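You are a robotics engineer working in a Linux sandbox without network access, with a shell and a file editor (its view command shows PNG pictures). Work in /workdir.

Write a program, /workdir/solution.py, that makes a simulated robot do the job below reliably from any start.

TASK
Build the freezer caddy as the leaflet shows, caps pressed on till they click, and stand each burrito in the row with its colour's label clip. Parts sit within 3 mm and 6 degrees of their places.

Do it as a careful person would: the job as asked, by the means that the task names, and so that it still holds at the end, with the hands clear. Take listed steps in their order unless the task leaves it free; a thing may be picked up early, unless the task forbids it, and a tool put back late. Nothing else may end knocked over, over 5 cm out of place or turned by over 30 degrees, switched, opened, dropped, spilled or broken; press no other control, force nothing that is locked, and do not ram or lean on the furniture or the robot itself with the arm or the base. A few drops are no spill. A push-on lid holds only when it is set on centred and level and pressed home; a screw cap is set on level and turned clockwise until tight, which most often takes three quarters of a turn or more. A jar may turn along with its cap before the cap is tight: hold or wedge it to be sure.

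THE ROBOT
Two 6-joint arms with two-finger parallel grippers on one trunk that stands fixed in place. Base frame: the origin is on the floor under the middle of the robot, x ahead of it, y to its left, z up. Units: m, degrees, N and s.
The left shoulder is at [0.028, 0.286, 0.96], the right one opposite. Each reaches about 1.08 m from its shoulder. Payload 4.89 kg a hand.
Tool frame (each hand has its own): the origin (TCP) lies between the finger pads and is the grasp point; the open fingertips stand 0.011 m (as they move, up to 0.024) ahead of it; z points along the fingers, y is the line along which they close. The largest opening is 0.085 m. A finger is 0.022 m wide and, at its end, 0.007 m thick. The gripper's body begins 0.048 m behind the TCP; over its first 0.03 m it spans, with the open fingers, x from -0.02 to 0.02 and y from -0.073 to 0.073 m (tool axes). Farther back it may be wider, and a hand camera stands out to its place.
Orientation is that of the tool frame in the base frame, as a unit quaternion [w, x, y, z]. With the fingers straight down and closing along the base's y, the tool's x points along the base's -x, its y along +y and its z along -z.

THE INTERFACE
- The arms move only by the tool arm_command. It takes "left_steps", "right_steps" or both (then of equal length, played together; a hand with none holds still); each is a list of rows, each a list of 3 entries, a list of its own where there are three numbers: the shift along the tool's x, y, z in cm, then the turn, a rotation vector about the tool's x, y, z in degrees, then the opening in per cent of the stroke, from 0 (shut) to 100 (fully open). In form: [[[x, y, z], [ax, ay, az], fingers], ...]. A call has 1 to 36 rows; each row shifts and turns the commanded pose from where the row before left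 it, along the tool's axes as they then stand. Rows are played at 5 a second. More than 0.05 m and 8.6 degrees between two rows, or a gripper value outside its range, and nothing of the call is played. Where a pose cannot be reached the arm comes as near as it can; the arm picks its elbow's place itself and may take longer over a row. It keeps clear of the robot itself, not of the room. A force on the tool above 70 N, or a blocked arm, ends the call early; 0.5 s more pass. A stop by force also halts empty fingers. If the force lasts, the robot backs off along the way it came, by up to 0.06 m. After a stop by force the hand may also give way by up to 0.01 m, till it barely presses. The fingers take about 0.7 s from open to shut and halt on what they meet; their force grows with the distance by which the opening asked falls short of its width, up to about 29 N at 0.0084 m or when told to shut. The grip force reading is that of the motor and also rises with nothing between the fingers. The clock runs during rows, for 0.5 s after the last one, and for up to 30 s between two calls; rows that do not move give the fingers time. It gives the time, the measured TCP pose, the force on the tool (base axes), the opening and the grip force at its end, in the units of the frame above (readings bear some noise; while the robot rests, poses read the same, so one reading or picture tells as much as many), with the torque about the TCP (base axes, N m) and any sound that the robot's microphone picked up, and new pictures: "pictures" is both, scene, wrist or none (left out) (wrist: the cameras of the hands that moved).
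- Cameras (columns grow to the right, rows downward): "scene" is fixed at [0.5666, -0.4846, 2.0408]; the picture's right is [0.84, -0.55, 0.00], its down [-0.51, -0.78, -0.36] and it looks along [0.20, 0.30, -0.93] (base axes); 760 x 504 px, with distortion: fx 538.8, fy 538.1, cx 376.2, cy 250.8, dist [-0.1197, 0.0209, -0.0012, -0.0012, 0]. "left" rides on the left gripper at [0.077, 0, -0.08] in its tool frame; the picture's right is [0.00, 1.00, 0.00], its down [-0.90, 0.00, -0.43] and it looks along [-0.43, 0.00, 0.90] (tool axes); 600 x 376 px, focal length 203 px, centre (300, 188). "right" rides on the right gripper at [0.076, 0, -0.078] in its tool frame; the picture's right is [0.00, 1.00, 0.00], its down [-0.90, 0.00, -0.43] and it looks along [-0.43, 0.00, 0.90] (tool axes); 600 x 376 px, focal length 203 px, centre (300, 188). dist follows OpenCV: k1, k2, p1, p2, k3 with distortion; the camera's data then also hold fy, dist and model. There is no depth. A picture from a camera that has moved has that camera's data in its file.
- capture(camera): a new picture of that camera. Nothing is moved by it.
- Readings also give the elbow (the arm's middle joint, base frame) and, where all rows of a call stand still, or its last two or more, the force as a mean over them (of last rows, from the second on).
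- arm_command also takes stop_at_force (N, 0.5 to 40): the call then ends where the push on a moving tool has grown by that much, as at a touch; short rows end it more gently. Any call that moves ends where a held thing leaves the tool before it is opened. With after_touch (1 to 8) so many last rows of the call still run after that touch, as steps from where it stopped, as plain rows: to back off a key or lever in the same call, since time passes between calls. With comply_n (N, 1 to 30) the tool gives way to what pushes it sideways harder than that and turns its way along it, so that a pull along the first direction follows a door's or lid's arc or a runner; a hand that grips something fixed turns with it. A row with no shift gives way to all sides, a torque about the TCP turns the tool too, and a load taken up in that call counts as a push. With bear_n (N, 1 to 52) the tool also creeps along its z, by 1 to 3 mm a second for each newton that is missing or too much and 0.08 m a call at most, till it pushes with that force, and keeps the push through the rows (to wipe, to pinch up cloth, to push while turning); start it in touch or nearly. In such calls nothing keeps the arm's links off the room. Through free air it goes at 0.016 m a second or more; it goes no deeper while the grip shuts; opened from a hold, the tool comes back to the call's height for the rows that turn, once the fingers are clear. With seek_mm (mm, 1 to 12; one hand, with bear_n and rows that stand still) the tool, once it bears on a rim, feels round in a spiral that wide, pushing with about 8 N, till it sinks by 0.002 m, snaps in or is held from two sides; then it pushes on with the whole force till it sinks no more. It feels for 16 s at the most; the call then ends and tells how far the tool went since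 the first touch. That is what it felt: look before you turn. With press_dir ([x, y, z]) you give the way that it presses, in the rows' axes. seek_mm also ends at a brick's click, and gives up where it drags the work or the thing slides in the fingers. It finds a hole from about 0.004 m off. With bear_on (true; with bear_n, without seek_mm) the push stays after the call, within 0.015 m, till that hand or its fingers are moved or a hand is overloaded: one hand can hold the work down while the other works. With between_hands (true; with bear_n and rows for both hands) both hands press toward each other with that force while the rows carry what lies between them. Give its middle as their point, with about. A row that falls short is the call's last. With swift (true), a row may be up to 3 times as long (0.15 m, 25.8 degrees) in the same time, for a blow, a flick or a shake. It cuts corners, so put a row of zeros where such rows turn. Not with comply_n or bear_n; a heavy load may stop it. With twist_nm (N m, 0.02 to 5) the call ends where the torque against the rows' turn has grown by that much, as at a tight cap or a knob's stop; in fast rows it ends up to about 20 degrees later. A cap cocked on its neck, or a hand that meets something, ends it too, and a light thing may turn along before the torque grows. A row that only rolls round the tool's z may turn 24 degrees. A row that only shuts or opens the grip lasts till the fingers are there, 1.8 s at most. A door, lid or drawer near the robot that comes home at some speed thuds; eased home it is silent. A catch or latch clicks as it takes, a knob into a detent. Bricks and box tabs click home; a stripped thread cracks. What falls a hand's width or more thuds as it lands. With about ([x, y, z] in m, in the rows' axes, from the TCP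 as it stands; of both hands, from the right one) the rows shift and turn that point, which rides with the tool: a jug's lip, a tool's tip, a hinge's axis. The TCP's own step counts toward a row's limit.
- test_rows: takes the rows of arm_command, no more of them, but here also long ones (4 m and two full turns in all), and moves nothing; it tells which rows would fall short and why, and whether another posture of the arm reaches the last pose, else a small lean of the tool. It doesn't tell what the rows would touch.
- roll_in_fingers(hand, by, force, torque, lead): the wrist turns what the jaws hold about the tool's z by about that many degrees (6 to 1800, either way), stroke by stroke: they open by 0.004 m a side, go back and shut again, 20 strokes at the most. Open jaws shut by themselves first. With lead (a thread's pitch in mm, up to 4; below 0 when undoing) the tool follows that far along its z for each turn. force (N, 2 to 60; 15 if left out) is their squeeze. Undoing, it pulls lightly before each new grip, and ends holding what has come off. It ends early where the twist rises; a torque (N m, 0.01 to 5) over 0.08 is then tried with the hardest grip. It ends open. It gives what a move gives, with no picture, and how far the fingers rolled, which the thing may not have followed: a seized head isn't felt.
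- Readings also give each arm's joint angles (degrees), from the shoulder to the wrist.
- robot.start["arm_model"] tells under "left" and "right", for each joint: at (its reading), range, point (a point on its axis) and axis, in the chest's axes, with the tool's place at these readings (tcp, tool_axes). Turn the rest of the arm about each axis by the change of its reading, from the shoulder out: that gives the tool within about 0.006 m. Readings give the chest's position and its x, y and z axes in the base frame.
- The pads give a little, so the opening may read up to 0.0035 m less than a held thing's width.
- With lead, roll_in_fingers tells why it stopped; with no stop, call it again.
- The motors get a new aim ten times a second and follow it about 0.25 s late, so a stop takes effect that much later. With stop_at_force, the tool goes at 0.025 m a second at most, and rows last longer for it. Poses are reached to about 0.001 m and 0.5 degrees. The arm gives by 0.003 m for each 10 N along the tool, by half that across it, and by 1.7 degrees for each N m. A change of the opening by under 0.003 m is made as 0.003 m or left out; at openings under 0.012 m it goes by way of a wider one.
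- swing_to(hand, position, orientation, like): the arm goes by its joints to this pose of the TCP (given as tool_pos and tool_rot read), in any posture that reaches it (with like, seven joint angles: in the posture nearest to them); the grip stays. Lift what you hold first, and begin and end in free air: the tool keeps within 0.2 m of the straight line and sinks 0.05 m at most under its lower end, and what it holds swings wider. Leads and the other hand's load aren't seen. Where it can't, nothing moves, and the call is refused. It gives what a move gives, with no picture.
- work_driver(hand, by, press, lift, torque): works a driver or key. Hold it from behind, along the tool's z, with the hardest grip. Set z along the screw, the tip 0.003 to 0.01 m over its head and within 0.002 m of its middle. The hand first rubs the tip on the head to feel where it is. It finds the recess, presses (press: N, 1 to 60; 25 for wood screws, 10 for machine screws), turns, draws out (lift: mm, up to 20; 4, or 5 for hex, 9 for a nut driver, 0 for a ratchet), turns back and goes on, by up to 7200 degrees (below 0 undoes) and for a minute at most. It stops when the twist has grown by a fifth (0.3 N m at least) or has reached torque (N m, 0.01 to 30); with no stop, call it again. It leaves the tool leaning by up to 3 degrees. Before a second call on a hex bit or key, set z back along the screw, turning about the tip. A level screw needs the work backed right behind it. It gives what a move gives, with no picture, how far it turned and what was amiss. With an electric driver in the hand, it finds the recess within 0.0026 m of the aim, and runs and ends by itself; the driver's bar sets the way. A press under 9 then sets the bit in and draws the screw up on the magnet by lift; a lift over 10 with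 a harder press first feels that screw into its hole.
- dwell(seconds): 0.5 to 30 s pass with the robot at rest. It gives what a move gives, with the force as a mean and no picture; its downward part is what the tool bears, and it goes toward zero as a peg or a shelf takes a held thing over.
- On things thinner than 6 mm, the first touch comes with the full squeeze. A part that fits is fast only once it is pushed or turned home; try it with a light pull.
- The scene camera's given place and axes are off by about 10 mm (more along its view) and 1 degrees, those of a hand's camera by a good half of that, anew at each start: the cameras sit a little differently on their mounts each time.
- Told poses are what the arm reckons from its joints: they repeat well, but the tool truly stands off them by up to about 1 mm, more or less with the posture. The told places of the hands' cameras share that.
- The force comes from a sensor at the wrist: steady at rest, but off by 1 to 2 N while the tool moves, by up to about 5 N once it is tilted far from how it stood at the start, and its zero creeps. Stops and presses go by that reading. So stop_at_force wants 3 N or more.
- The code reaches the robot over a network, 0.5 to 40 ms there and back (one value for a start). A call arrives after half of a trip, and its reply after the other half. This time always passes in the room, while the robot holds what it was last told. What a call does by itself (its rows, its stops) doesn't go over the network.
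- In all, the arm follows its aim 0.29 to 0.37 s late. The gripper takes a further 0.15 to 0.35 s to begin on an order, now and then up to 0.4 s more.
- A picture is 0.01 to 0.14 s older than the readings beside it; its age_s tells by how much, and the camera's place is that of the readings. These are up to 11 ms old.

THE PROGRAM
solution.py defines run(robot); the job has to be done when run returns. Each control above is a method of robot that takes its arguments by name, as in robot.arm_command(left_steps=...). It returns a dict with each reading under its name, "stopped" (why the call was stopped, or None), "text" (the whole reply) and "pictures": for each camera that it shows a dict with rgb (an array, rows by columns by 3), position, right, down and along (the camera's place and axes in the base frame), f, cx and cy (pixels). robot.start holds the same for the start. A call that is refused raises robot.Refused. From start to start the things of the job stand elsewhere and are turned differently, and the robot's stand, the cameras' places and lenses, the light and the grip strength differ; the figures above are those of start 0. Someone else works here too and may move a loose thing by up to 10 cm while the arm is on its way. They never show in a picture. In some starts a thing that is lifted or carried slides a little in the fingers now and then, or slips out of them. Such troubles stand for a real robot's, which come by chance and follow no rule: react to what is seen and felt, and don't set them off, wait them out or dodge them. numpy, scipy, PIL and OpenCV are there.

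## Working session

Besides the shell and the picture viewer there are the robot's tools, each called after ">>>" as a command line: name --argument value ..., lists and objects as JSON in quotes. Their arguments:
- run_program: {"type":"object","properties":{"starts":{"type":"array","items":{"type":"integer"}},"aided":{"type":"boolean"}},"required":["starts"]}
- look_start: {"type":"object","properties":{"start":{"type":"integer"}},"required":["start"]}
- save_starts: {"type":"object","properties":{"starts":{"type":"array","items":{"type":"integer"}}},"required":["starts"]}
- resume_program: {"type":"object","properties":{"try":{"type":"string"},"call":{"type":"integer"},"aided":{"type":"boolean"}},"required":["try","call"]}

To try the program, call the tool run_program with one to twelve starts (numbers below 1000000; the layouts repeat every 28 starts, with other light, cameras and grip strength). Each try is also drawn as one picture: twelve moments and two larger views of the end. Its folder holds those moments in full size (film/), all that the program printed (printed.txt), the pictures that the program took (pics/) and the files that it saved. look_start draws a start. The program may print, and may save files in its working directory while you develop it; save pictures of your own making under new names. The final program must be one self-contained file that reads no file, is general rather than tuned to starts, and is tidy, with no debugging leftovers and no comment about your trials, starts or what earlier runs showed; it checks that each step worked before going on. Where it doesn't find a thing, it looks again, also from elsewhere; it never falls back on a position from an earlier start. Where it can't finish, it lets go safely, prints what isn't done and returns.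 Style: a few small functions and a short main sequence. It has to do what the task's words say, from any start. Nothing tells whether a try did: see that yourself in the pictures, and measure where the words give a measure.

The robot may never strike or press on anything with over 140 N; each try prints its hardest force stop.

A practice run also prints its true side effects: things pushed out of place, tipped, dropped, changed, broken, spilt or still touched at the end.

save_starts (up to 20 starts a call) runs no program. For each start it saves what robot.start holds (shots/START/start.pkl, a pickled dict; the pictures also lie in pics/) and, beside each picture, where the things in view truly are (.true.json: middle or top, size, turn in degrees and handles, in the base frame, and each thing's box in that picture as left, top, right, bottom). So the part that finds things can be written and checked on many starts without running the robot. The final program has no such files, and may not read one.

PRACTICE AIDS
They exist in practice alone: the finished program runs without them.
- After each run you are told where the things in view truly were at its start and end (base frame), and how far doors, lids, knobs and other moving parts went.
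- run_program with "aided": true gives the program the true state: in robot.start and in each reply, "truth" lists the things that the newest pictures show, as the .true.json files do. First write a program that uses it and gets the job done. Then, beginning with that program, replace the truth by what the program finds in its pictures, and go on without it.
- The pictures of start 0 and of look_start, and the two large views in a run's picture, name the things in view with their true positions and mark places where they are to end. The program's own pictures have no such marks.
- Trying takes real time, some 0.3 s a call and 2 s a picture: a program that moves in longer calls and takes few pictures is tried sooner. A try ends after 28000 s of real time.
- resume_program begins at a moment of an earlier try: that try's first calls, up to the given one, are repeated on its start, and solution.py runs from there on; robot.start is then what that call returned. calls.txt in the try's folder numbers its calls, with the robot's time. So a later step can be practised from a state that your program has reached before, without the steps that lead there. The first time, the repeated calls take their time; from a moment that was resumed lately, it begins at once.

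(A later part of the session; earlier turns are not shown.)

```bash
cd /workdir && wc -l src/*.py && cat src/a_*.py src/b_*.py
```

```text
   86 src/a_geometry.py
  187 src/b_shapes.py
  130 src/c_arm.py
  242 src/d_vision.py
   74 src/e_plan.py
   61 src/f_bench.py
   92 src/g_survey.py
  191 src/h_handle.py
 1063 total
"""Build the freezer caddy and fill it, with two arms and their hand cameras.

Lengths are in mm, angles in degrees, poses are 4 x 4 matrices in the robot's base frame.
The caddy's own frame lies on the counter under its middle: x to the right, y to the back.
"""
import heapq
from collections import namedtuple
from functools import lru_cache
from itertools import chain, islice, product

import cv2
import numpy as np
from numpy.linalg import inv, norm
from scipy.spatial.transform import Rotation


class Trouble(Exception):
    """A step did not work out."""


# ---------------------------------------------------------------- poses

def shift(x=0, y=0, z=0):
    pose = np.eye(4)
    pose[:3, 3] = x, y, z
    return pose


def turn(x=0, y=0, z=0):
    pose = np.eye(4)
    pose[:3, :3] = cv2.Rodrigues(np.radians([x, y, z]))[0]
    return pose


def nudge(amounts):
    """The pose for six numbers: a shift and a rotation vector."""
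    return shift(*amounts[:3]) @ turn(*amounts[3:])


def offset(a, b):
    """The six numbers that lead from pose a to pose b, in a's axes."""
    step = inv(a) @ b
    return np.r_[step[:3, 3], Rotation.from_matrix(step[:3, :3]).as_rotvec(degrees=True)]


def within(a, b, distance, angle):
    way = offset(a, b)
    return norm(way[:3]) <= distance and norm(way[3:]) <= angle


def turned(pose, motion):
    """The pose after a motion about its own origin, along the outer axes."""
    return shift(*pose[:3, 3]) @ motion @ shift(*-pose[:3, 3]) @ pose


def placed(pose, points):
    return points @ pose[:3, :3].T + pose[:3, 3]


STILL = np.eye(4)
DOWN = turn(y=180)  # fingers down, camera on the side of -x


def pointing(heading, tilt):
    """A tool orientation whose fingers lean by tilt toward heading."""
    return turn(z=heading) @ turn(y=-tilt) @ DOWN


class Frame:
    """A pose, given relative to whatever holds it."""

    def __init__(self, local, holder=None):
        self.local, self.holder = local, holder

    @property
    def pose(self):
        return self.holder.pose @ self.local if self.holder else self.local

    def attach(self, holder):
        self.local, self.holder = inv(holder.pose) @ self.pose if holder else self.pose, holder


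class Thing(Frame):
    def __init__(self, shape, local, holder=None):
        super().__init__(local, holder)
        self.shape = shape


# ---------------------------------------------------------------- shapes

def block(x, y, z):
    """The corners of a box; a side is a range, or a width about zero."""
    return np.array(list(product(*[s if np.ndim(s) else (-s / 2, s / 2) for s in (x, y, z)])), float)


def lathe(profile, x=0, y=0):
    angles = np.radians(np.arange(0, 360, 15))
    return np.array([(x + r * np.cos(a), y + r * np.sin(a), z) for r, z in profile for a in angles])


class Shape:
    """Convex pieces. Their boxes, with edges rounded off, stand in for them in tests of room and sight.

    Only the exact pieces are matched to pictures. The rests are the ways in which it can lie on the counter."""

    def __init__(self, name, colour, exact, rough=(), rounding=0, rests=(STILL,)):
        self.name, self.colour, self.rounding, self.rests = name, colour, rounding, rests
        self.exact, self.pieces = exact, [*exact, *rough]
        low, high = np.array([p.min(0) for p in self.pieces]), np.array([p.max(0) for p in self.pieces])
        self.middles, self.halves = (low + high) / 2, (high - low) / 2
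        self.corners = np.vstack(self.pieces)
        self.radius = norm(self.corners, axis=1).max()

    def distance(self, points):
        outside = abs(points[:, None] - self.middles) - self.halves + self.rounding
        return (norm(np.maximum(outside, 0), axis=2) + np.minimum(outside.max(2), 0)).min(1) - self.rounding

    def entry(self, eye, rays):
        """After how many of its lengths each ray meets each piece."""
        rays = np.where(abs(rays) < 1e-6, 1e-6, rays)[:, None]
        middle, half = (self.middles - eye) / rays, (self.halves - self.rounding / 6) / abs(rays)
        near, far = (middle - half).max(2), (middle + half).min(2)
        return np.where((near < far) & (far > 0), near, np.inf)

    @lru_cache(None)
    def balls(self):
        """Balls that fill the shape, as rows of x, y, z and radius."""
        balls = []
        for middle, half in zip(self.middles, self.halves):
            radius = half.min()
            axes = [np.linspace(radius - h, h - radius, int(np.ceil(2 * (h - radius) / max(radius, 6))) + 1)
                    for h in half]
            balls += [(*(middle + p), radius) for p in product(*axes)]
            balls += [(*(middle + p), self.rounding) for p in block(*2 * (half - self.rounding))]
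        return np.unique(np.round(balls, 2), axis=0)


def clearance(movers, obstacles):
    """The least distance between two sets of things, up to 40 mm."""
    centres = np.vstack([placed(mover.pose, mover.shape.balls()[:, :3]) for mover in movers])
    radii = np.concatenate([mover.shape.balls()[:, 3] for mover in movers])
    least = 40
    for thing in obstacles:
        pose = thing.pose
        near = norm(centres - pose[:3, 3], axis=1) < thing.shape.radius + radii + max(least, 0)
        if near.any():
            least = min(least, (thing.shape.distance((centres[near] - pose[:3, 3]) @ pose[:3, :3]) - radii[near]).min())
    return least


# ---------------------------------------------------------------- the robot's shapes

OPEN = 85
PAD = [(10.8, -38), (10.8, -4), (9.5, -0.9), (6.5, 0.4)]  # half of a finger's outline, back from its tip
FOREARM = Shape("forearm", "", [block(80, 80, (0, 435))], rounding=40)
WRIST_BEAM = Shape("wrist", "", [block(84, 230, 84)], rounding=38)
WRIST_JOINT = Shape("wrist", "", [block((-58, 142), 84, 84)], rounding=34)
PALM = Shape("palm", "", [block(78, 78, (-300, -74))], rounding=30)
FITTINGS = Shape("camera and plug", "", [block((35, 100), 42, (-118, -72)), block((-57, -26), 38, (-122, -74))])


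def fingertip(gap):
    """How far the fingertips stand ahead of the tool point."""
    return np.sqrt(57 ** 2 - (gap / 2 - 5.7) ** 2) - 32.5


@lru_cache(None)
def fingers(gap):
    half, tip = gap / 2 + 0.3, fingertip(gap)
    pads = [np.array([(side * x, s * y, tip + z) for x, z in PAD for side in (-1, 1) for y in (half, half + 6.4)])
            for s in (-1, 1)]
    links = [block(40, max(gap + 62, 124), (-80, tip - 66))]
    for s in (-1, 1):
        links += [block(15, (s * (half + 6), s * (half + 12)), (tip - 38, tip - 6)),
                  block(34, (s * half * 0.75, s * (half + 27)), (tip - 51, tip - 39)),
                  block(39, (s * half * 0.4, s * (half + 36)), (tip - 66, tip - 51))]
    return Shape("fingers", "black", pads, links)


# ---------------------------------------------------------------- the kit

Grasp = namedtuple("Grasp", "pose width opening cost")


def grasp(point, heading, tilt, beyond, width, opening, cost=0):
    """A grasp whose fingertips reach this far beyond a point of the part."""
    return Grasp(shift(*point) @ pointing(heading, tilt) @ shift(z=beyond - fingertip(width)), width, opening, cost)


class Part(Shape):
    """A shape to be put into the caddy.

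    twins are the turns that leave it as it is, marks the paler points that tell its top from its bottom.
    drops are the heights from which it may slide home, skews the angles by which closing fingers may turn it."""

    def __init__(self, name, colour, exact, rests, twins, grasps, marks=(), rounding=0, drops=(0,), skews=()):
        super().__init__(name, colour, exact, rounding=rounding, rests=rests)
        self.twins, self.grasps, self.marks, self.drops = twins, grasps, np.array(marks, float), drops
        self.skews = [0, *skews, *np.negative(skews)]


HALF_TURN = [STILL, turn(z=180)]
ANY_TURN = [turn(z=angle) for angle in range(0, 360, 15)]


def panel(name, colour, length, notches, ears=0):
    pieces = [block(length, 4, 60)] + [block(length + 2 * ears, 4, (10.5, 30))] * (ears > 0)
    grasps = [grasp((x * (np.sign(tilt) or 1), 0, 30 - depth), 0, tilt, depth, 4, 21, abs(x) / 4 + 14 - depth)
              for tilt in (0, 15, -15, 25, -25, 35, -35, 45, -45) for x in (0, 6, -12, -24, -51, -60)
              for depth in (14, 8) if abs(x) < length / 2 - 20]
    marks = [(x, 0, z) for x, depth in notches for z in np.linspace(depth, np.sign(depth) * 27, 5)]
    return Part(name, colour, pieces, [shift(z=38), shift(z=2) @ turn(x=90)], HALF_TURN, grasps, marks, skews=(3, 6))


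def cap():
    grasps = [grasp((0, 0, -5 + 11 * abs(np.sin(np.radians(tilt)))), 0, tilt, 0, 24, 38)
              for tilt in (0, 10, 20, 30, 40, 50, -15, -30)]
    profile = [(12, -8), (12, 6.3), (11.5, 7.5), (10.3, 8)]
    return Part("cap", "black", [lathe(profile)], [shift(z=8)], ANY_TURN, grasps, rounding=4)


def clip(colour):
    by_faces = [grasp((0, 0, 9), 0, tilt, 8, 10, 22) for tilt in (0, 15, 30, 45, -15, -30)]
    by_ends = [grasp((0, y, z), heading, tilt * heading / 90, 0, 40, 54, 15) for heading in (90, -90)
               for y, z, tilt in ((0, 3, 0), (3, 6, 20), (2, 4, 35), (-5.5, 2, 45), (-5, 1, 55), (-2, 0, 90), (-5.5, 0, 135))]
    rests = [shift(z=17), shift(z=5) @ turn(x=90)]
    label = list(product(range(-14, 15, 2), (5,), (7, 9, 11)))
    body = np.r_[block(40, 9.6, (-13, 17)), block(38, 9, (-15.2, 0))]
    return Part(colour + " clip", colour, [body], rests, HALF_TURN, by_faces + by_ends, label, drops=(0, 4, 8))


def burrito(colour):
    roll = lathe([(r, z * end) for r, z in ((21, 40), (19.8, 47), (17, 52.5), (11, 55)) for end in (-1, 1)])
    grasps = [grasp((0, 0, z), 0, tilt * side, beyond, 42, 52, abs(z - 30) / 4 + 12 - beyond)
              for z in (35, 28, 10) for tilt in (30, 37, 45, 60, 90) for side in (1, -1) for beyond in (12, 6)]
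    twins = [twin @ end for twin in ANY_TURN for end in (STILL, turn(x=180))]
    return Part(colour + " burrito", colour, [roll], [shift(z=21) @ turn(x=90)], twins, grasps,
                rounding=19, drops=(0, 8, 16, 24), skews=(10, 20, 30, 40))


COUNTER = 910  # its height
CORNERS = list(product((-1, 1), (1, -1)))
SLOTS = (75, 25, -25, -75)
TOP = Shape("counter", "", [block(3000, 3000, (-100, 0))])
LEAFLET = Shape("leaflet", "paper", [block(420, 2, (0, 297))])
LEAFLET_FOOT = Shape("leaflet", "paper", [block(420, (0, 170), (0, 2))])
RACK = Shape("rack", "wood", [block(90, 200, (0, 8))] + [block(90, (y - 9, y + 9), (8, 31)) for y in SLOTS],
             [block(116, (-75, -75), (8, 33))])
RACK_LOAD = Shape("whatever stands in a rack", "wood", [block(184, (y - 3, y + 3), (8, 68)) for y in SLOTS])
BASE = Shape("base", "grey", [block(199.6, 143.6, (0, 12))]
             + [block((76.2 * x, 91.8 * x), (48.3 * y, 63.7 * y), (12, 72)) for x, y in CORNERS]
             + [lathe([(4, 72), (4, 77), (3.5, 79), (2, 80.5)], 86 * x, 58 * y) for x, y in CORNERS])
SIDE_PANEL = panel("side panel", "blue", 161, [(-28, 13), (28, 13)])
END_PANEL = panel("end panel", "blue", 105, [(0, 13)])
SHORT_DIVIDER = panel("short divider", "white", 107, [(0, 3)], ears=10.5)
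LONG_DIVIDER = panel("long divider", "white", 163, [(-28, -3), (28, -3)], ears=10.5)
CAP = cap()
RED_CLIP, GREEN_CLIP = clip("red"), clip("green")
RED_BURRITO, GREEN_BURRITO = burrito("red"), burrito("green")

# The leaflet's steps: what goes where in the caddy's frame.
STEPS = ([(SIDE_PANEL, shift(0, y, 42)) for y in (56, -56)]
         + [(END_PANEL, shift(x, 0, 42) @ turn(z=90)) for x in (84, -84)]
         + [(SHORT_DIVIDER, shift(x, 0, 42) @ turn(z=90)) for x in (-28, 28)]
         + [(LONG_DIVIDER, shift(0, 0, 42))]
         + [(CAP, shift(86 * x, 58 * y, 80.5)) for x, y in CORNERS]
         + [(RED_CLIP, shift(0, -56, 73)), (GREEN_CLIP, shift(0, 56, 73))]
         + [(RED_BURRITO, shift(x, -28, 67)) for x in (56, 0, -56)]
         + [(GREEN_BURRITO, shift(x, 28, 67)) for x in (-56, 0, 56)])

# Large things are looked for first, since a part of one could pass for a small one.
SEARCH_ORDER = ([RACK] * 2 + [SIDE_PANEL] * 2 + [END_PANEL] * 2 + [LONG_DIVIDER] + [SHORT_DIVIDER] * 2
                + [RED_BURRITO] * 3 + [GREEN_BURRITO] * 3 + [RED_CLIP, GREEN_CLIP] + [CAP] * 4)
```

```bash
cd /workdir && cat src/c_*.py src/d_*.py
```

```text
# ---------------------------------------------------------------- arms

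UPPER, FORE, WRIST, SIDE, HAND = 425, 392, 100, 134, 242  # link lengths


def camera_pose(picture):
    pose = shift(*np.multiply(picture["position"], 1000))
    axes = np.column_stack([picture[key] for key in ("right", "down", "along")])
    pose[:3, :3] = Rotation.from_matrix(axes).as_matrix()
    return pose


class Arm:
    """One arm: its readings, its kinematics and its moves.

    A posture is (heading, shoulder, elbow, hand pitch, hand lean, hand spin)."""

    def __init__(self, robot, name):
        self.robot, self.name, self.side = robot, name, 1 if name == "left" else -1
        self.foot = shift(60, 420 * self.side, 960)
        self.home = shift(450, 380 * self.side, 1200) @ DOWN
        self.opening, self.grasp, self.cast, self.heard = OPEN, None, None, ""
        self.read(robot.start)
        self.told_mount = inv(self.pose) @ camera_pose(robot.start["pictures"][name])
        self.mount = Frame(self.told_mount)

    def read(self, reply):
        w, x, y, z = reply[self.name + "_tool_rot"]
        self.pose = shift(*np.multiply(reply[self.name + "_tool_pos"], 1000))
        self.pose[:3, :3] = Rotation.from_quat([x, y, z, w]).as_matrix()
        self.gap = reply[self.name + "_finger_gap"] * 1000
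        self.force = np.array(reply[self.name + "_wrist_force"])
        self.stopped, self.heard = reply["stopped"], self.heard + str(reply.get("heard", ""))

    def posture(self, pose):
        wrist = placed(inv(self.foot) @ pose, np.array([0, 0, -HAND]))
        out = np.sqrt(max(wrist[0] ** 2 + wrist[1] ** 2 - SIDE ** 2, 1))
        heading = np.degrees(np.arctan2(wrist[1], wrist[0]) + self.side * np.arctan2(SIDE, out))
        hand = turn(z=-heading) @ pose @ DOWN
        pitch, lean = np.arctan2(hand[0, 2], hand[2, 2]), -np.arcsin(np.clip(hand[1, 2], -1, 1))
        spin = np.arctan2(hand[1, 0], hand[1, 1])
        out, up = out - WRIST * np.cos(pitch), wrist[2] + WRIST * np.sin(pitch)
        elbow = np.arccos(np.clip((out ** 2 + up ** 2 - UPPER ** 2 - FORE ** 2) / (2 * UPPER * FORE), -1, 1))
        shoulder = np.arctan2(out, up) - np.arctan2(FORE * np.sin(elbow), UPPER + FORE * np.cos(elbow))
        return np.r_[heading, np.degrees([shoulder, elbow, pitch, lean, spin])]

    def links(self, posture):
        """The poses of forearm, wrist and tool."""
        heading, shoulder, elbow, pitch, lean, spin = posture
        forearm = self.foot @ turn(z=heading) @ turn(y=shoulder) @ shift(z=UPPER) @ turn(y=elbow)
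        wrist = forearm @ shift(0, -self.side * SIDE, FORE) @ turn(y=pitch - shoulder - elbow)
        return forearm, wrist, wrist @ shift(WRIST) @ turn(x=lean) @ turn(z=spin) @ DOWN @ shift(z=HAND)

    def body(self, posture, gap):
        """The arm's parts, the fingers first."""
        forearm, wrist, tool = self.links(posture)
        return [Thing(fingers(round(gap)), tool), Thing(FITTINGS, tool), Thing(PALM, tool), Thing(WRIST_JOINT, wrist),
                Thing(WRIST_BEAM, wrist @ shift(y=self.side * SIDE / 2)), Thing(FOREARM, forearm)]

    def reaches(self, pose):
        _, _, elbow, _, lean, spin = self.posture(pose)
        return 13 < elbow < 150 and abs(lean) < 70 and abs(spin) < 168

    def strain(self, pose):
        """How awkward a pose is for the arm."""
        _, _, elbow, _, _, spin = self.posture(pose)
        tilt, roll = np.degrees(np.arccos(np.clip(-pose[2, 2], -1, 1))), abs(np.degrees(np.arcsin(pose[2, 1])))
        return tilt / 6 + tilt ** 2 / 200 + roll + max(28 - elbow, 0) + abs(spin) / 20 + max(abs(spin) - 130, 0) / 2

    def looking(self, target, orientation, distance):
        """The tool pose that shows a target from this distance, or from as near as the arm reaches."""
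        sight = orientation[:3, :3] @ [-0.14, 0, 0.99]
        pose = shift(*target - distance * sight - orientation[:3, 3]) @ orientation @ shift(*-self.told_mount[:3, 3])
        toward_shoulder = (self.foot - pose)[:3, 3] / 100
        poses = [shift(*toward_shoulder[:2] * back) @ pose for back in range(40)]
        return next(filter(self.reaches, poses), None)

    def raised(self, posture, height):
        """The posture with the shoulder turned back until the tool is this high."""
        while self.links(posture)[2][2, 3] < height and posture[1] > -30:
            posture = posture - [0, 1, 0, 0, 0, 0]
        return posture

    def arc(self, postures):
        """Tool poses, a row apart, along a path that is straight in the joints."""
        poses = []
        for a, b in zip(postures, postures[1:]):
            change = abs(b - a)
            count = int(max(change[:3].sum() / 3.5, norm(change[3:]) / 6.5 + change[0] / 8)) + 1
            shares = [0.3, *range(1, count), count - 0.3, count] if change.any() else []
            poses += [self.links(a + (b - a) * share / count)[2] for share in shares]
        return poses

    def play(self, rows, **options):
        self.heard = ""
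        for first in range(0, len(rows), 36):
            self.read(self.robot.arm_command(**{self.name + "_steps": rows[first:first + 36]}, **options))
            if self.stopped:
                return

    def follow(self, poses, step=45, rest=1, **options):
        """Move through these poses in straight lines."""
        rows, here, fingers = [], self.pose, self.opening / OPEN * 100
        for goal in poses:
            way = offset(here, goal)
            count = int(max(norm(way[:3]) / step, norm(way[3:]) / 8.3)) + 1
            for i in range(count):
                stride = turn(*way[3:] * i / count)[:3, :3].T @ way[:3] / count
                rows.append([list(stride / 10), list(way[3:] / count), fingers])
            here = goal
        self.play(rows + [[[0, 0, 0], [0, 0, 0], fingers]] * rest, **options)

    def move(self, poses, step=45, **options):
        """Follow poses through free air."""
        self.follow(poses, step, **options)
        if self.stopped or not within(self.pose, poses[-1], 5, 3):
            raise Trouble(f"the {self.name} arm did not arrive: {self.stopped or 'it fell short'}")

    def settle(self, pose):
        """Move to a pose nearby, as exactly as the arm can."""
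        for _ in range(3):
            if not within(self.pose, pose, 0.6, 0.35):
                self.follow([pose], step=20)

    def grip(self, opening):
        if opening != self.opening:
            self.opening = opening
            self.play([[[0, 0, 0], [0, 0, 0], opening / OPEN * 100]])


# ---------------------------------------------------------------- seeing

CELL = 3
P_WIDE = 0
P_GRAIN, P_BLUR, P_EDGE, P_POINT, P_SCALE = 0.8, 2.5, 0.12, 0.25, 3


def every(*tests):
    return np.clip(np.min(tests, axis=0), 0, 1)


def surround(image):
    return np.maximum(cv2.medianBlur(np.clip(image * 100, 0, 255).astype("u1"), 121) / np.float32(100), 0.85)


def band(light, r, b):
    return every((-b - 0.06) / 0.07, (0.14 - abs(r)) / 0.06, (light - 0.55) / 0.2)


LIKENESS = {
    "grey": lambda light, r, b: every((b - r) / 0.14, (0.42 - b + r) / 0.1, (1 - light) / 0.15),
    "black": lambda light, r, b: every((0.75 - light) / 0.3, (0.25 - abs(b)) / 0.1, (0.25 - abs(r)) / 0.1),
    "blue": lambda light, r, b: every((b - r - 0.2) / 0.2, b / 0.1),
    "white": lambda light, r, b: every((light + b - r - surround(light + b - r)) / 0.3, (0.35 - abs(b - r)) / 0.1, (b + 0.15) / 0.1),
    "paper": lambda light, r, b: every((light - 0.3) / 0.3),
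    "pale": lambda light, r, b: every((light - 0.35) / 0.2, (0.35 - abs(b - r)) / 0.1, (b + 0.2) / 0.1, (r + 0.15) / 0.1),
    "wood": lambda light, r, b: every((-b - 0.08) / 0.12, r / 0.1, (0.55 - r) / 0.1),
    "red": lambda light, r, b: every((r - 0.1) / 0.15, (b + r / 4 + 0.15) / 0.1) + band(light, r, b),
    "green": lambda light, r, b: every((-r - 0.08) / 0.12, (-b - 0.03) / 0.1) + band(light, r, b),
}
ALIKE, IN_SHADE = {"black": "grey"}, {"white": "pale"}
P_BACK = 0.5
CONTRAST = {
    "grey": lambda light, r, b: -2 * light,
    "black": lambda light, r, b: -light,
    "blue": lambda light, r, b: 2 * (b - r),
    "white": lambda light, r, b: 2 * (light + np.minimum(b - r, 0.75 - 2 * (b - r))),
    "paper": lambda light, r, b: -8 * r,
    "wood": lambda light, r, b: 2 * (r - b),
    "red": lambda light, r, b: 2 * np.minimum(r, 0.5),
    "green": lambda light, r, b: 2 * np.minimum(-r, 0.4),
}


def sample(image, pixels):
    pixels = pixels.astype("f4")
    return cv2.remap(image, pixels[..., 0], pixels[..., 1], cv2.INTER_LINEAR, borderMode=cv2.BORDER_REPLICATE)


class View(Frame):
    """A picture from a hand camera; its pose is that of the tool."""

    def __init__(self, arm, picture, robot_parts):
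        super().__init__(arm.pose)
        self.mount = arm.mount
        self.focal, self.centre = picture["f"], np.array([picture["cx"], picture["cy"]]) - 0.5
        self.robot_parts = robot_parts + [Thing(fingers(round(arm.gap)), STILL, self)]
        rgb = picture["rgb"].astype("f4")
        self.size = np.array(rgb.shape[1::-1])
        if arm.cast is None:
            arm.cast = np.median(rgb[60:200, 150:450], axis=(0, 1))
        light = rgb @ np.float32([0.299, 0.587, 0.114])
        self.light = light / np.percentile(light[:200], 70)
        red, green, blue = cv2.split(cv2.GaussianBlur(rgb, (0, 0), 0.7) / arm.cast)
        level = (red + green + blue) / 3 + 0.03
        self.redness, self.blueness = (red - green) / level, (blue - green) / level
        self.sharpness = level / cv2.GaussianBlur(level, (0, 0), P_BLUR) if P_BLUR else 1

    @lru_cache(40)
    def likeness(self, colour):
        """From 0 to 1 for each pixel; the counter's own colour is the neutral one."""
        return np.minimum(LIKENESS[colour](self.light, self.redness, self.blueness), 1)

    @lru_cache(40)
    def channel(self, colour):
        """A picture in which things of this colour stand out brightly."""
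        return CONTRAST[colour](self.light, self.redness * self.sharpness, self.blueness * self.sharpness)

    @property
    def camera(self):
        return self.pose @ self.mount.local

    def project(self, pose, points):
        seen = placed(inv(self.camera) @ pose, points)
        return seen[..., :2] / np.maximum(seen[..., 2:], 5) * self.focal + self.centre

    def cover(self, things):
        """The pixels that these things cover."""
        mask = np.zeros(self.light.shape, "u1")
        for thing in things:
            for piece in thing.shape.pieces:
                if placed(inv(self.camera) @ thing.pose, piece)[:, 2].min() > 0:
                    cv2.fillConvexPoly(mask, cv2.convexHull(self.project(thing.pose, piece).round().astype("i4")), 1)
        return mask

    def depths(self, thing, pixels):
        """How far along the view each piece of a thing lies at these pixels."""
        camera = inv(thing.pose) @ self.camera
        rays = np.c_[(pixels - self.centre) / self.focal, np.ones(len(pixels))]
        return thing.shape.entry(camera[:3, 3], rays @ camera[:3, :3].T)

    def outline(self, thing, others):
        """Points of a thing that show on its outline, and the outline's normals in the picture."""
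        points, normals, owners = [np.zeros((0, 3))], [np.zeros((0, 2))], [np.zeros(0, int)]
        to_camera = inv(self.camera) @ thing.pose
        for index, piece in enumerate(thing.shape.exact):
            if placed(to_camera, piece)[:, 2].min() < 15:
                continue
            pixels = self.project(thing.pose, piece)
            hull = cv2.convexHull(pixels.astype("f4"), returnPoints=False)[:, 0]
            hull = np.r_[hull, hull[0]]
            sides = np.diff(pixels[hull], axis=0)
            run = np.r_[0, np.cumsum(norm(sides, axis=1))]
            place = np.interp(np.arange(1, run[-1], max(2.5, run[-1] / 160)), run, np.arange(len(run)))
            side, share = place.astype(int), place[:, None] % 1
            points.append(piece[hull[side]] * (1 - share) + piece[hull[side + 1]] * share)
            normals.append(sides[side, ::-1] * [1, -1] / np.diff(run)[side, None])
            owners.append(np.full(len(side), index))
        points, normals, owners = np.vstack(points), np.vstack(normals), np.concatenate(owners)
        pixels, depth = self.project(thing.pose, points), placed(to_camera, points)[:, 2]
        own = self.depths(thing, pixels + 2 * normals)
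        own[np.arange(len(own)), owners] = np.inf
        shown = np.isinf(own.min(1)) & (abs(pixels - self.size / 2) < self.size / 2 - 6).all(1)
        for other in others + self.robot_parts:
            if other is not thing and shown.any():
                behind = np.inf if other.shape.colour == thing.shape.colour else depth[shown] - 1
                inner, outer = (self.depths(other, (pixels + out * normals)[shown]).min(1) for out in (-2, 2.5))
                shown[shown] = (inner >= depth[shown] - 1) & (outer >= behind)
        return points[shown], normals[shown]

    def edges(self, thing, others, reach):
        """Outline points and normals, where the picture shows their edge, and whether it does."""
        points, normals = self.outline(thing, others)
        pixels = self.project(thing.pose, points)
        if not len(points):
            return points, normals, pixels, np.zeros(0, bool)
        grain = np.clip(P_GRAIN * self.focal / placed(inv(self.camera) @ thing.pose, points)[:, 2:], 1, 2.5)
        normals, along = normals * grain, np.arange(-reach - 1, reach + 1.1, 0.25)
        lines = pixels[:, None] + along[:, None] * normals[:, None]
        colour = thing.shape.colour
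        image = self.channel(colour)
        profile = sum(sample(image, lines + (aside * normals[:, ::-1] * [1, -1])[:, None]) for aside in (-1, 0, 1)) / 3
        fall = profile[:, :-6] - profile[:, 6:]
        if colour == "white":
            fall = np.maximum(fall, -fall * P_BACK)
        best = fall[:, 1:-1].argmax(1) + 1
        before, peak, after = (fall[np.arange(len(best)), best + i] for i in (-1, 0, 1))
        place = along[best + 3] + np.clip((after - before) / np.maximum(2 * peak - before - after, 1e-6) / 8, -.2, .2)
        seen = pixels + place[:, None] * normals
        like = sample(self.likeness(IN_SHADE.get(colour, colour)), (seen - 1.5 * normals)[None])[0]
        return points, normals / grain ** 2, seen, (peak > 0.12) & (peak >= np.maximum(before, after)) & (like > 0.25)


def trust(normals, seen):
    """The weights of edge points. Those on one line err together, so a long edge counts little more than a short one."""
    normals = normals / norm(normals, axis=1, keepdims=True)
    in_line = (normals @ normals.T > 0.95) & (abs(normals @ seen.T - (normals * seen).sum(1)[:, None]) < 3 + P_WIDE)
    return 1 / (P_POINT + P_EDGE * in_line.sum(1))


def fit(sights, others, loose, reaches=(5, 3, 2, 1.5)):
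    """Adjust the loose frames until the things' outlines lie on the pictures' edges.

    loose maps each frame to how far its six numbers may be off. Returns for each thing the share of its outline that matches."""
    start = [frame.local for frame in loose]
    spread = np.concatenate(list(loose.values()))
    steps = np.diag(spread)[spread > 0]
    state = np.zeros(len(steps))

    def misses(state):
        for frame, local, amounts in zip(loose, start, (state @ steps).reshape(-1, 6)):
            frame.local = turned(local, nudge(amounts))
        return np.concatenate([((view.project(thing.pose, points) - seen) * normals).sum(1)
                               for view, thing, points, normals, seen, _ in edges])

    sights = list(sights)
    for reach in reaches:
        edges = [(view, thing, *view.edges(thing, others, reach)) for view, thing in sights]
        found = np.concatenate([edge[-1] for edge in edges])
        weights = np.concatenate([trust(normals, view.project(thing.pose, points)) for view, thing, points, normals, *_ in edges])
        miss = misses(state)
        slopes = np.column_stack([misses(state + 0.01 * axis) - miss for axis in np.eye(len(state))]) / 0.01
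        change = np.zeros(len(state))
        for _ in range(8):
            weighted = slopes.T * weights * found / (1 + ((miss + slopes @ change) * P_SCALE / reach) ** 2)
            change = -np.linalg.solve(weighted @ slopes + np.eye(len(state)), weighted @ miss + state)
        state += change
        miss = misses(state)
    good = found & (abs(miss) < 1.2)
    owners = np.concatenate([[id(thing)] * len(points) for _, thing, points, *_ in edges])
    return {thing: (weights * good)[owners == id(thing)].sum() / max(weights[owners == id(thing)].sum(), 12) for _, thing in sights}


def occupancy(views, colour, known, corner, counts):
    """How well the views agree that each cell of a grid has this colour, where no known thing explains it."""
    votes = np.zeros((*counts[::-1], 2), "f4")
    for view in views:
        like = view.likeness(colour)
        same = [thing for thing in known if thing.shape.colour in (colour, "paper", ALIKE.get(colour))] + view.robot_parts
        weight = np.maximum(like, 1 - view.cover(known)) * (1 - cv2.dilate(view.cover(same), np.ones((7, 7))))
        ballot = cv2.merge([like * weight, weight])
        lens = np.array([[view.focal, 0, view.centre[0]], [0, view.focal, view.centre[1]], [0, 0, 1]])
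        to_picture = lens @ (inv(view.camera) @ corner)[:3] * [CELL, CELL, CELL, 1]
        for level, layer in enumerate(votes):
            plane = np.c_[to_picture[:, :2], to_picture[:, 2:] @ [level, 1]]
            layer += cv2.warpPerspective(ballot, plane, counts[:2], flags=cv2.INTER_LINEAR | cv2.WARP_INVERSE_MAP)
    return (votes[..., 0] / (votes[..., 1] + 0.2)) ** 2


@lru_cache
def probes(shape, index):
    """Points in and beside a resting shape, with weights that count for and against it."""
    rest = shape.rests[index]
    corners = placed(rest, shape.corners)
    low, high = corners.min(0) - [10, 10, 0], np.minimum(corners.max(0) + [10, 10, 0], [np.inf, np.inf, 66])
    points = np.random.default_rng(0).uniform(low, high, (9000, 3))
    distance = shape.distance(placed(inv(rest), points))
    inside, around = points[distance < 0][:200], points[(distance > 4) & (distance < 10)][:200]
    return np.r_[inside, around], np.r_[np.full(len(inside), 1 / len(inside)), np.full(len(around), -0.6 / len(around))]


def guesses(views, shape, known, site):
    """For each way in which a shape can rest, where on the counter it fits the colours best."""
    corner, counts = site @ shift(-660, -225), (440, 190, 23)
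    volume = occupancy(views, shape.colour, known, corner, counts)
    for index, rest in enumerate(shape.rests):
        points, weights = probes(shape, index)
        inside = points[weights > 0]
        layer = volume[(inside[:12, 2] / CELL).astype(int)].mean(0)
        blur = inside[:, :2].std(0).min() / CELL + 0.3
        promise = cv2.GaussianBlur(layer, (0, 0), blur) - cv2.GaussianBlur(layer, (0, 0), 3 * blur)
        rows, columns = np.unravel_index(np.argsort(-promise, axis=None)[:1200], promise.shape)
        found = []
        for yaw in np.arange(-90, 90, 250 / shape.radius):
            x, y, z = (placed(turn(z=yaw), points) / CELL).round().astype(int).T
            cells = (z * counts[1] + y + rows[:, None]) * counts[0] + x + columns[:, None]
            scores = volume.take(cells, mode="clip") @ weights
            found.append((scores.max(), columns[scores.argmax()], rows[scores.argmax()], yaw))
        _, column, row, yaw = max(found)
        yield corner @ shift(column * CELL, row * CELL) @ turn(z=yaw) @ rest
```

```bash
cd /workdir && cat src/e_*.py src/f_*.py src/g_*.py
```

```text
# ---------------------------------------------------------------- planning

# pose is the part's, turned to suit the grasp; the empty hand comes from or goes to away, the full one to above
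Hold = namedtuple("Hold", "cost arm grasp pose tool away above")


def headroom(shape, pose, obstacles, margin):
    """How far a part has to rise from this pose to be clear of everything."""
    return next((lift for lift in range(10, 150, 5)
                 if clearance([Thing(shape, shift(z=lift) @ pose)], obstacles) >= margin), 150)


def room(arm, tool, gap, obstacles):
    """The arm's clearance in a pose; its larger parts are known less exactly than the fingers."""
    hand, *links = arm.body(arm.posture(tool), gap)
    return min(clearance([hand], obstacles), clearance(links, obstacles) - 5)


def stances(shape, pose, arm, grasp, lift, drops=(0,), skews=(0,), roll=0.2):
    """The ways in which an arm reaches a part with one grasp, the easiest first."""
    found = []
    for level in (pose @ twin @ grasp.pose for twin in shape.twins):
        if level[2, 2] > -0.45 or abs(level[2, 1]) > max(roll, shape.rounding / 36):
            continue
        for drop, skew in product(drops, skews):
            tool = shift(z=drop) @ turned(level @ shift(z=15), turn(z=skew)) @ shift(z=-15)
            above = shift(z=lift - drop) @ tool
            away = next(filter(arm.reaches, (tool @ shift(z=-back) for back in (80, 60, 40))), None)
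            if away is not None and arm.reaches(above) and arm.reaches(tool):
                found.append(Hold(grasp.cost + arm.strain(tool) + drop + 2 * abs(skew), arm,
                                  grasp._replace(opening=min(grasp.opening + abs(skew), OPEN)),
                                  tool @ inv(grasp.pose), tool, away, above))
    return sorted(found, key=lambda hold: hold.cost)


def roomy(holds, obstacles):
    """The best of these holds among those that touch nothing on the way in and out."""
    best = None
    for hold in holds:
        if best and hold.cost >= best.cost:
            break
        poses = [(hold.tool @ nudge(offset(hold.tool, hold.away) * i / 3), hold.grasp.opening) for i in range(4)]
        poses += [(hold.tool @ nudge(offset(hold.tool, hold.above) * i / 2), hold.grasp.width) for i in range(3)]
        least = 40
        for tool, gap in poses:
            least = min(least, room(hold.arm, tool, gap, obstacles)) if least > 1 else least
        cost = hold.cost + 3 * max(5 - least, 0)
        if least > 1 and (not best or cost < best.cost):
            best = hold._replace(cost=cost)
    return best


def best_pair(choices, first_obstacles, then_obstacles):
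    """From pairs of lists of holds, the best two that go together."""
    best, least = None, np.inf
    for takes, leaves in sorted(filter(all, choices), key=lambda pair: pair[0][0].cost + pair[1][0].cost):
        if takes[0].cost + leaves[0].cost >= least:
            break
        take = roomy(takes, first_obstacles)
        leave = take and roomy(leaves, then_obstacles)
        if leave and take.cost + leave.cost < least:
            best, least = (take, leave), take.cost + leave.cost
    return best


def direct(shape, start, goal, arms, obstacles, drops=(0,), skews=(0,)):
    """The best holds, with one grasp, for taking a part at start and leaving it at goal."""
    lift, hover = headroom(shape, start, obstacles, 5), headroom(shape, goal, obstacles, 14)
    takes = [(arm, grasp, stances(shape, start, arm, grasp, lift, skews=skews))
             for arm, grasp in product(arms, shape.grasps)]
    return best_pair([(found, stances(shape, goal, arm, grasp, hover, drops)) for arm, grasp, found in takes if found],
                     obstacles, obstacles)


# ---------------------------------------------------------------- the bench

class Bench:
    """The two arms and what is known of the things on the counter."""

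    def __init__(self, robot):
        self.robot, self.arms = robot, [Arm(robot, "left"), Arm(robot, "right")]
        self.things = [Thing(TOP, shift(z=COUNTER))]
        self.site = shift(800, 0, COUNTER) @ turn(z=-90)  # the middle of the work, with y toward the wall
        self.base = None

    def other(self, arm):
        return self.arms[arm is self.arms[0]]

    def held_by(self, holder):
        return [thing for thing in self.things if thing.holder is holder]

    def loose(self, shape):
        return [thing for thing in self.held_by(None) if thing.shape is shape]

    def without(self, *things):
        return [thing for thing in self.things if thing not in things]

    def margin(self, arm, tool, more=()):
        """The clearance of an arm, and of what it holds, from all else."""
        other, load = self.other(arm), self.held_by(arm)
        movers = arm.body(arm.posture(tool), arm.gap) + [Thing(part.shape, tool @ part.local) for part in load]
        return clearance(movers, [*self.without(*load), *other.body(other.posture(other.pose), other.gap), *more])

    def travel(self, arm, goal):
        """Go by the first route whose clearance grows from that at its two ends."""
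        if within(arm.pose, goal, 2, 1):
            return
        start, end = arm.posture(arm.pose), arm.posture(goal)
        routes = [[start, end]] + [[start, arm.raised(start, z), arm.raised(end, z), end] for z in (1070, 1150, 1250)]
        routes.append([*routes[-1][:2], arm.posture(arm.home), *routes[-1][2:]])
        ends = [(pose[:3, 3], self.margin(arm, pose)) for pose in (arm.pose, goal)]
        for poses in map(arm.arc, routes):
            if all(self.margin(arm, pose) >= min(25, *(0.6 * margin - 1 + norm(pose[:3, 3] - end) / 4 for end, margin in ends))
                   for pose in poses):
                return arm.move(poses)
        raise Trouble(f"no free way for the {arm.name} arm")

    def look(self, arm):
        other = self.other(arm)
        return View(arm, self.robot.capture(camera=arm.name)["pictures"][arm.name],
                    other.body(other.posture(other.pose), other.gap))

    def tour(self, arm, stops):
        """Pictures of places (x, y, z in the site's frame) from a side, a tilt and a distance."""
        self.travel(self.other(arm), self.other(arm).home)
        views = []
        for x, y, z, side, tilt, distance in stops:
            pose = arm.looking(placed(self.site, np.array([-arm.side * x, y, z])),
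                               self.site @ pointing(90 - arm.side * side, tilt), distance)
            if pose is not None and self.margin(arm, pose) > 25:
                self.travel(arm, pose)
                views.append(self.look(arm))
        return views


# ---------------------------------------------------------------- finding things

FIRST_LOOKS = [(100, 0, 0, 0, 25, 430), (200, 0, 0, 30, 15, 450), (0, -80, 0, 15, 10, 450)]
AROUND_BASE = [(0, 0, 30, 0, 10, 270), (0, 0, 30, 80, 15, 280), (0, 0, 30, -60, 20, 280), (0, 0, 30, 45, 55, 280)]
OVER_COUNTER = [(200, -60, 0, 0, 5, 380), (420, 20, 0, 0, 15, 400), (260, 110, 0, 0, 25, 360)]
MATCH = 0.35  # the share of its outline that a thing must show


def refit(views, thing, others, reaches=(6, 4, 3, 2)):
    """Fit a thing that rests on the counter; returns how well it matches."""
    others = others + [Thing(RACK_LOAD, STILL, thing)] * (thing.shape is RACK)
    return fit(product(views, [thing]), others, {thing: [5, 5, 0, 0, 0, 4]}, reaches)[thing]


def calibrate(base, arm, views):
    """Fit the bare base together with the place of the arm's camera."""
    loose = {base: [10, 10, 2, 0, 0, 4], arm.mount: [6, 6, 10, 1, 1, 1]}
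    fit(product(views, [base]), [], loose, (14, 14, 12, 8, 5, 3))
    sights = [(view, thing) for view in views for thing in (base, view.robot_parts[-1])]
    return fit(sights, [], loose, (5, 3, 2, 1.5, 1.5))[base]


def find_base(bench):
    """Find the base and the leaflet, and calibrate the cameras on the way. Returns the pictures."""
    views = {arm: [] for arm in bench.arms}
    for stop in FIRST_LOOKS:
        for arm in bench.arms:
            views[arm] += bench.tour(arm, [stop])
        seen = sum(views.values(), [])
        base = Thing(BASE, next(guesses(seen, BASE, [], bench.site)))
        if refit(seen, base, [], (12, 8, 5)) > 0.1:
            break
    bench.base, bench.site = base, base.pose
    leaflet = Thing(LEAFLET, bench.site @ shift(0, 171) @ turn(x=-30))
    bench.things += [base, leaflet, Thing(LEAFLET_FOOT, turn(x=30), leaflet)]
    for arm in reversed(bench.arms):
        views[arm] += bench.tour(arm, AROUND_BASE)
        match = calibrate(base, arm, views[arm])
        print("cal", arm.name, round(match, 2), offset(arm.told_mount, arm.mount.local).round(1), offset(bench.site, bench.base.pose).round(1))  #DBG
        if match < MATCH:
            raise Trouble("the caddy's base was not found")
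    return [view for arm in bench.arms for view in views[arm][:-1]]


def right_way_up(views, part):
    """The pose of a lying part, turned so that its marks are where the pictures show it paler."""
    def depth_of_colour(pose):
        return sum(sample(view.channel(part.shape.colour), view.project(pose, part.shape.marks)[None]).mean()
                   for view in views)
    return min((part.pose, part.pose @ turn(y=180)), key=depth_of_colour)


def candidates(bench, views, shape):
    """Poses worth trying for a shape: by its colour, and in or on the racks."""
    poses, racks = list(guesses(views, shape, bench.things, bench.site)), bench.loose(RACK)
    if shape is RACK:
        return [poses[0] @ shift(y=y) for y in range(-24, 41, 8)]
    if shape.colour in ("blue", "white"):
        slots = [rack.pose @ shift(0, y, 38) for rack in racks for y in SLOTS]
        return poses + [slot for slot in slots if all(norm((thing.pose - slot)[:3, 3]) > 20 for thing in bench.things)]
    return poses + [shift(z=8) @ pose for pose in poses if clearance([Thing(shape, pose)], racks) < 6]


def search(bench, views, shape):
    """Look for one more thing of this shape."""
    things = [Thing(shape, pose) for pose in candidates(bench, views, shape)]
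    matches = {thing: refit(views, thing, bench.things) for thing in things}
    best = max(matches, key=matches.get)
    if matches[best] > MATCH:
        if best.pose[2, 2] < 0.5 and len(shape.marks):
            best.local = right_way_up(views, best)
        bench.things.append(best)
    print("  found" if best in bench.things else "  NOT found", shape.name, np.sort(list(matches.values()))[::-1][:3], describe(bench, best))  #DBG


def update(bench, views):
    """Check what is known against the pictures and search them for what is missing."""
    for thing in bench.held_by(None):
        if thing.shape in SEARCH_ORDER and refit(views, thing, bench.things) < MATCH:
            print("  lost", thing.shape.name, describe(bench, thing))  #DBG
            bench.things.remove(thing)
    for shape in dict.fromkeys(SEARCH_ORDER):
        for _ in range(SEARCH_ORDER.count(shape) - sum(thing.shape is shape for thing in bench.things)):
            search(bench, views, shape)


def survey(bench, views=(), side=0):
    """Look over the whole counter."""
    stops = [(x, y, z, side, tilt, distance) for x, y, z, _, tilt, distance in OVER_COUNTER]
    update(bench, [*views, *(view for arm in bench.arms for view in bench.tour(arm, stops))])
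```

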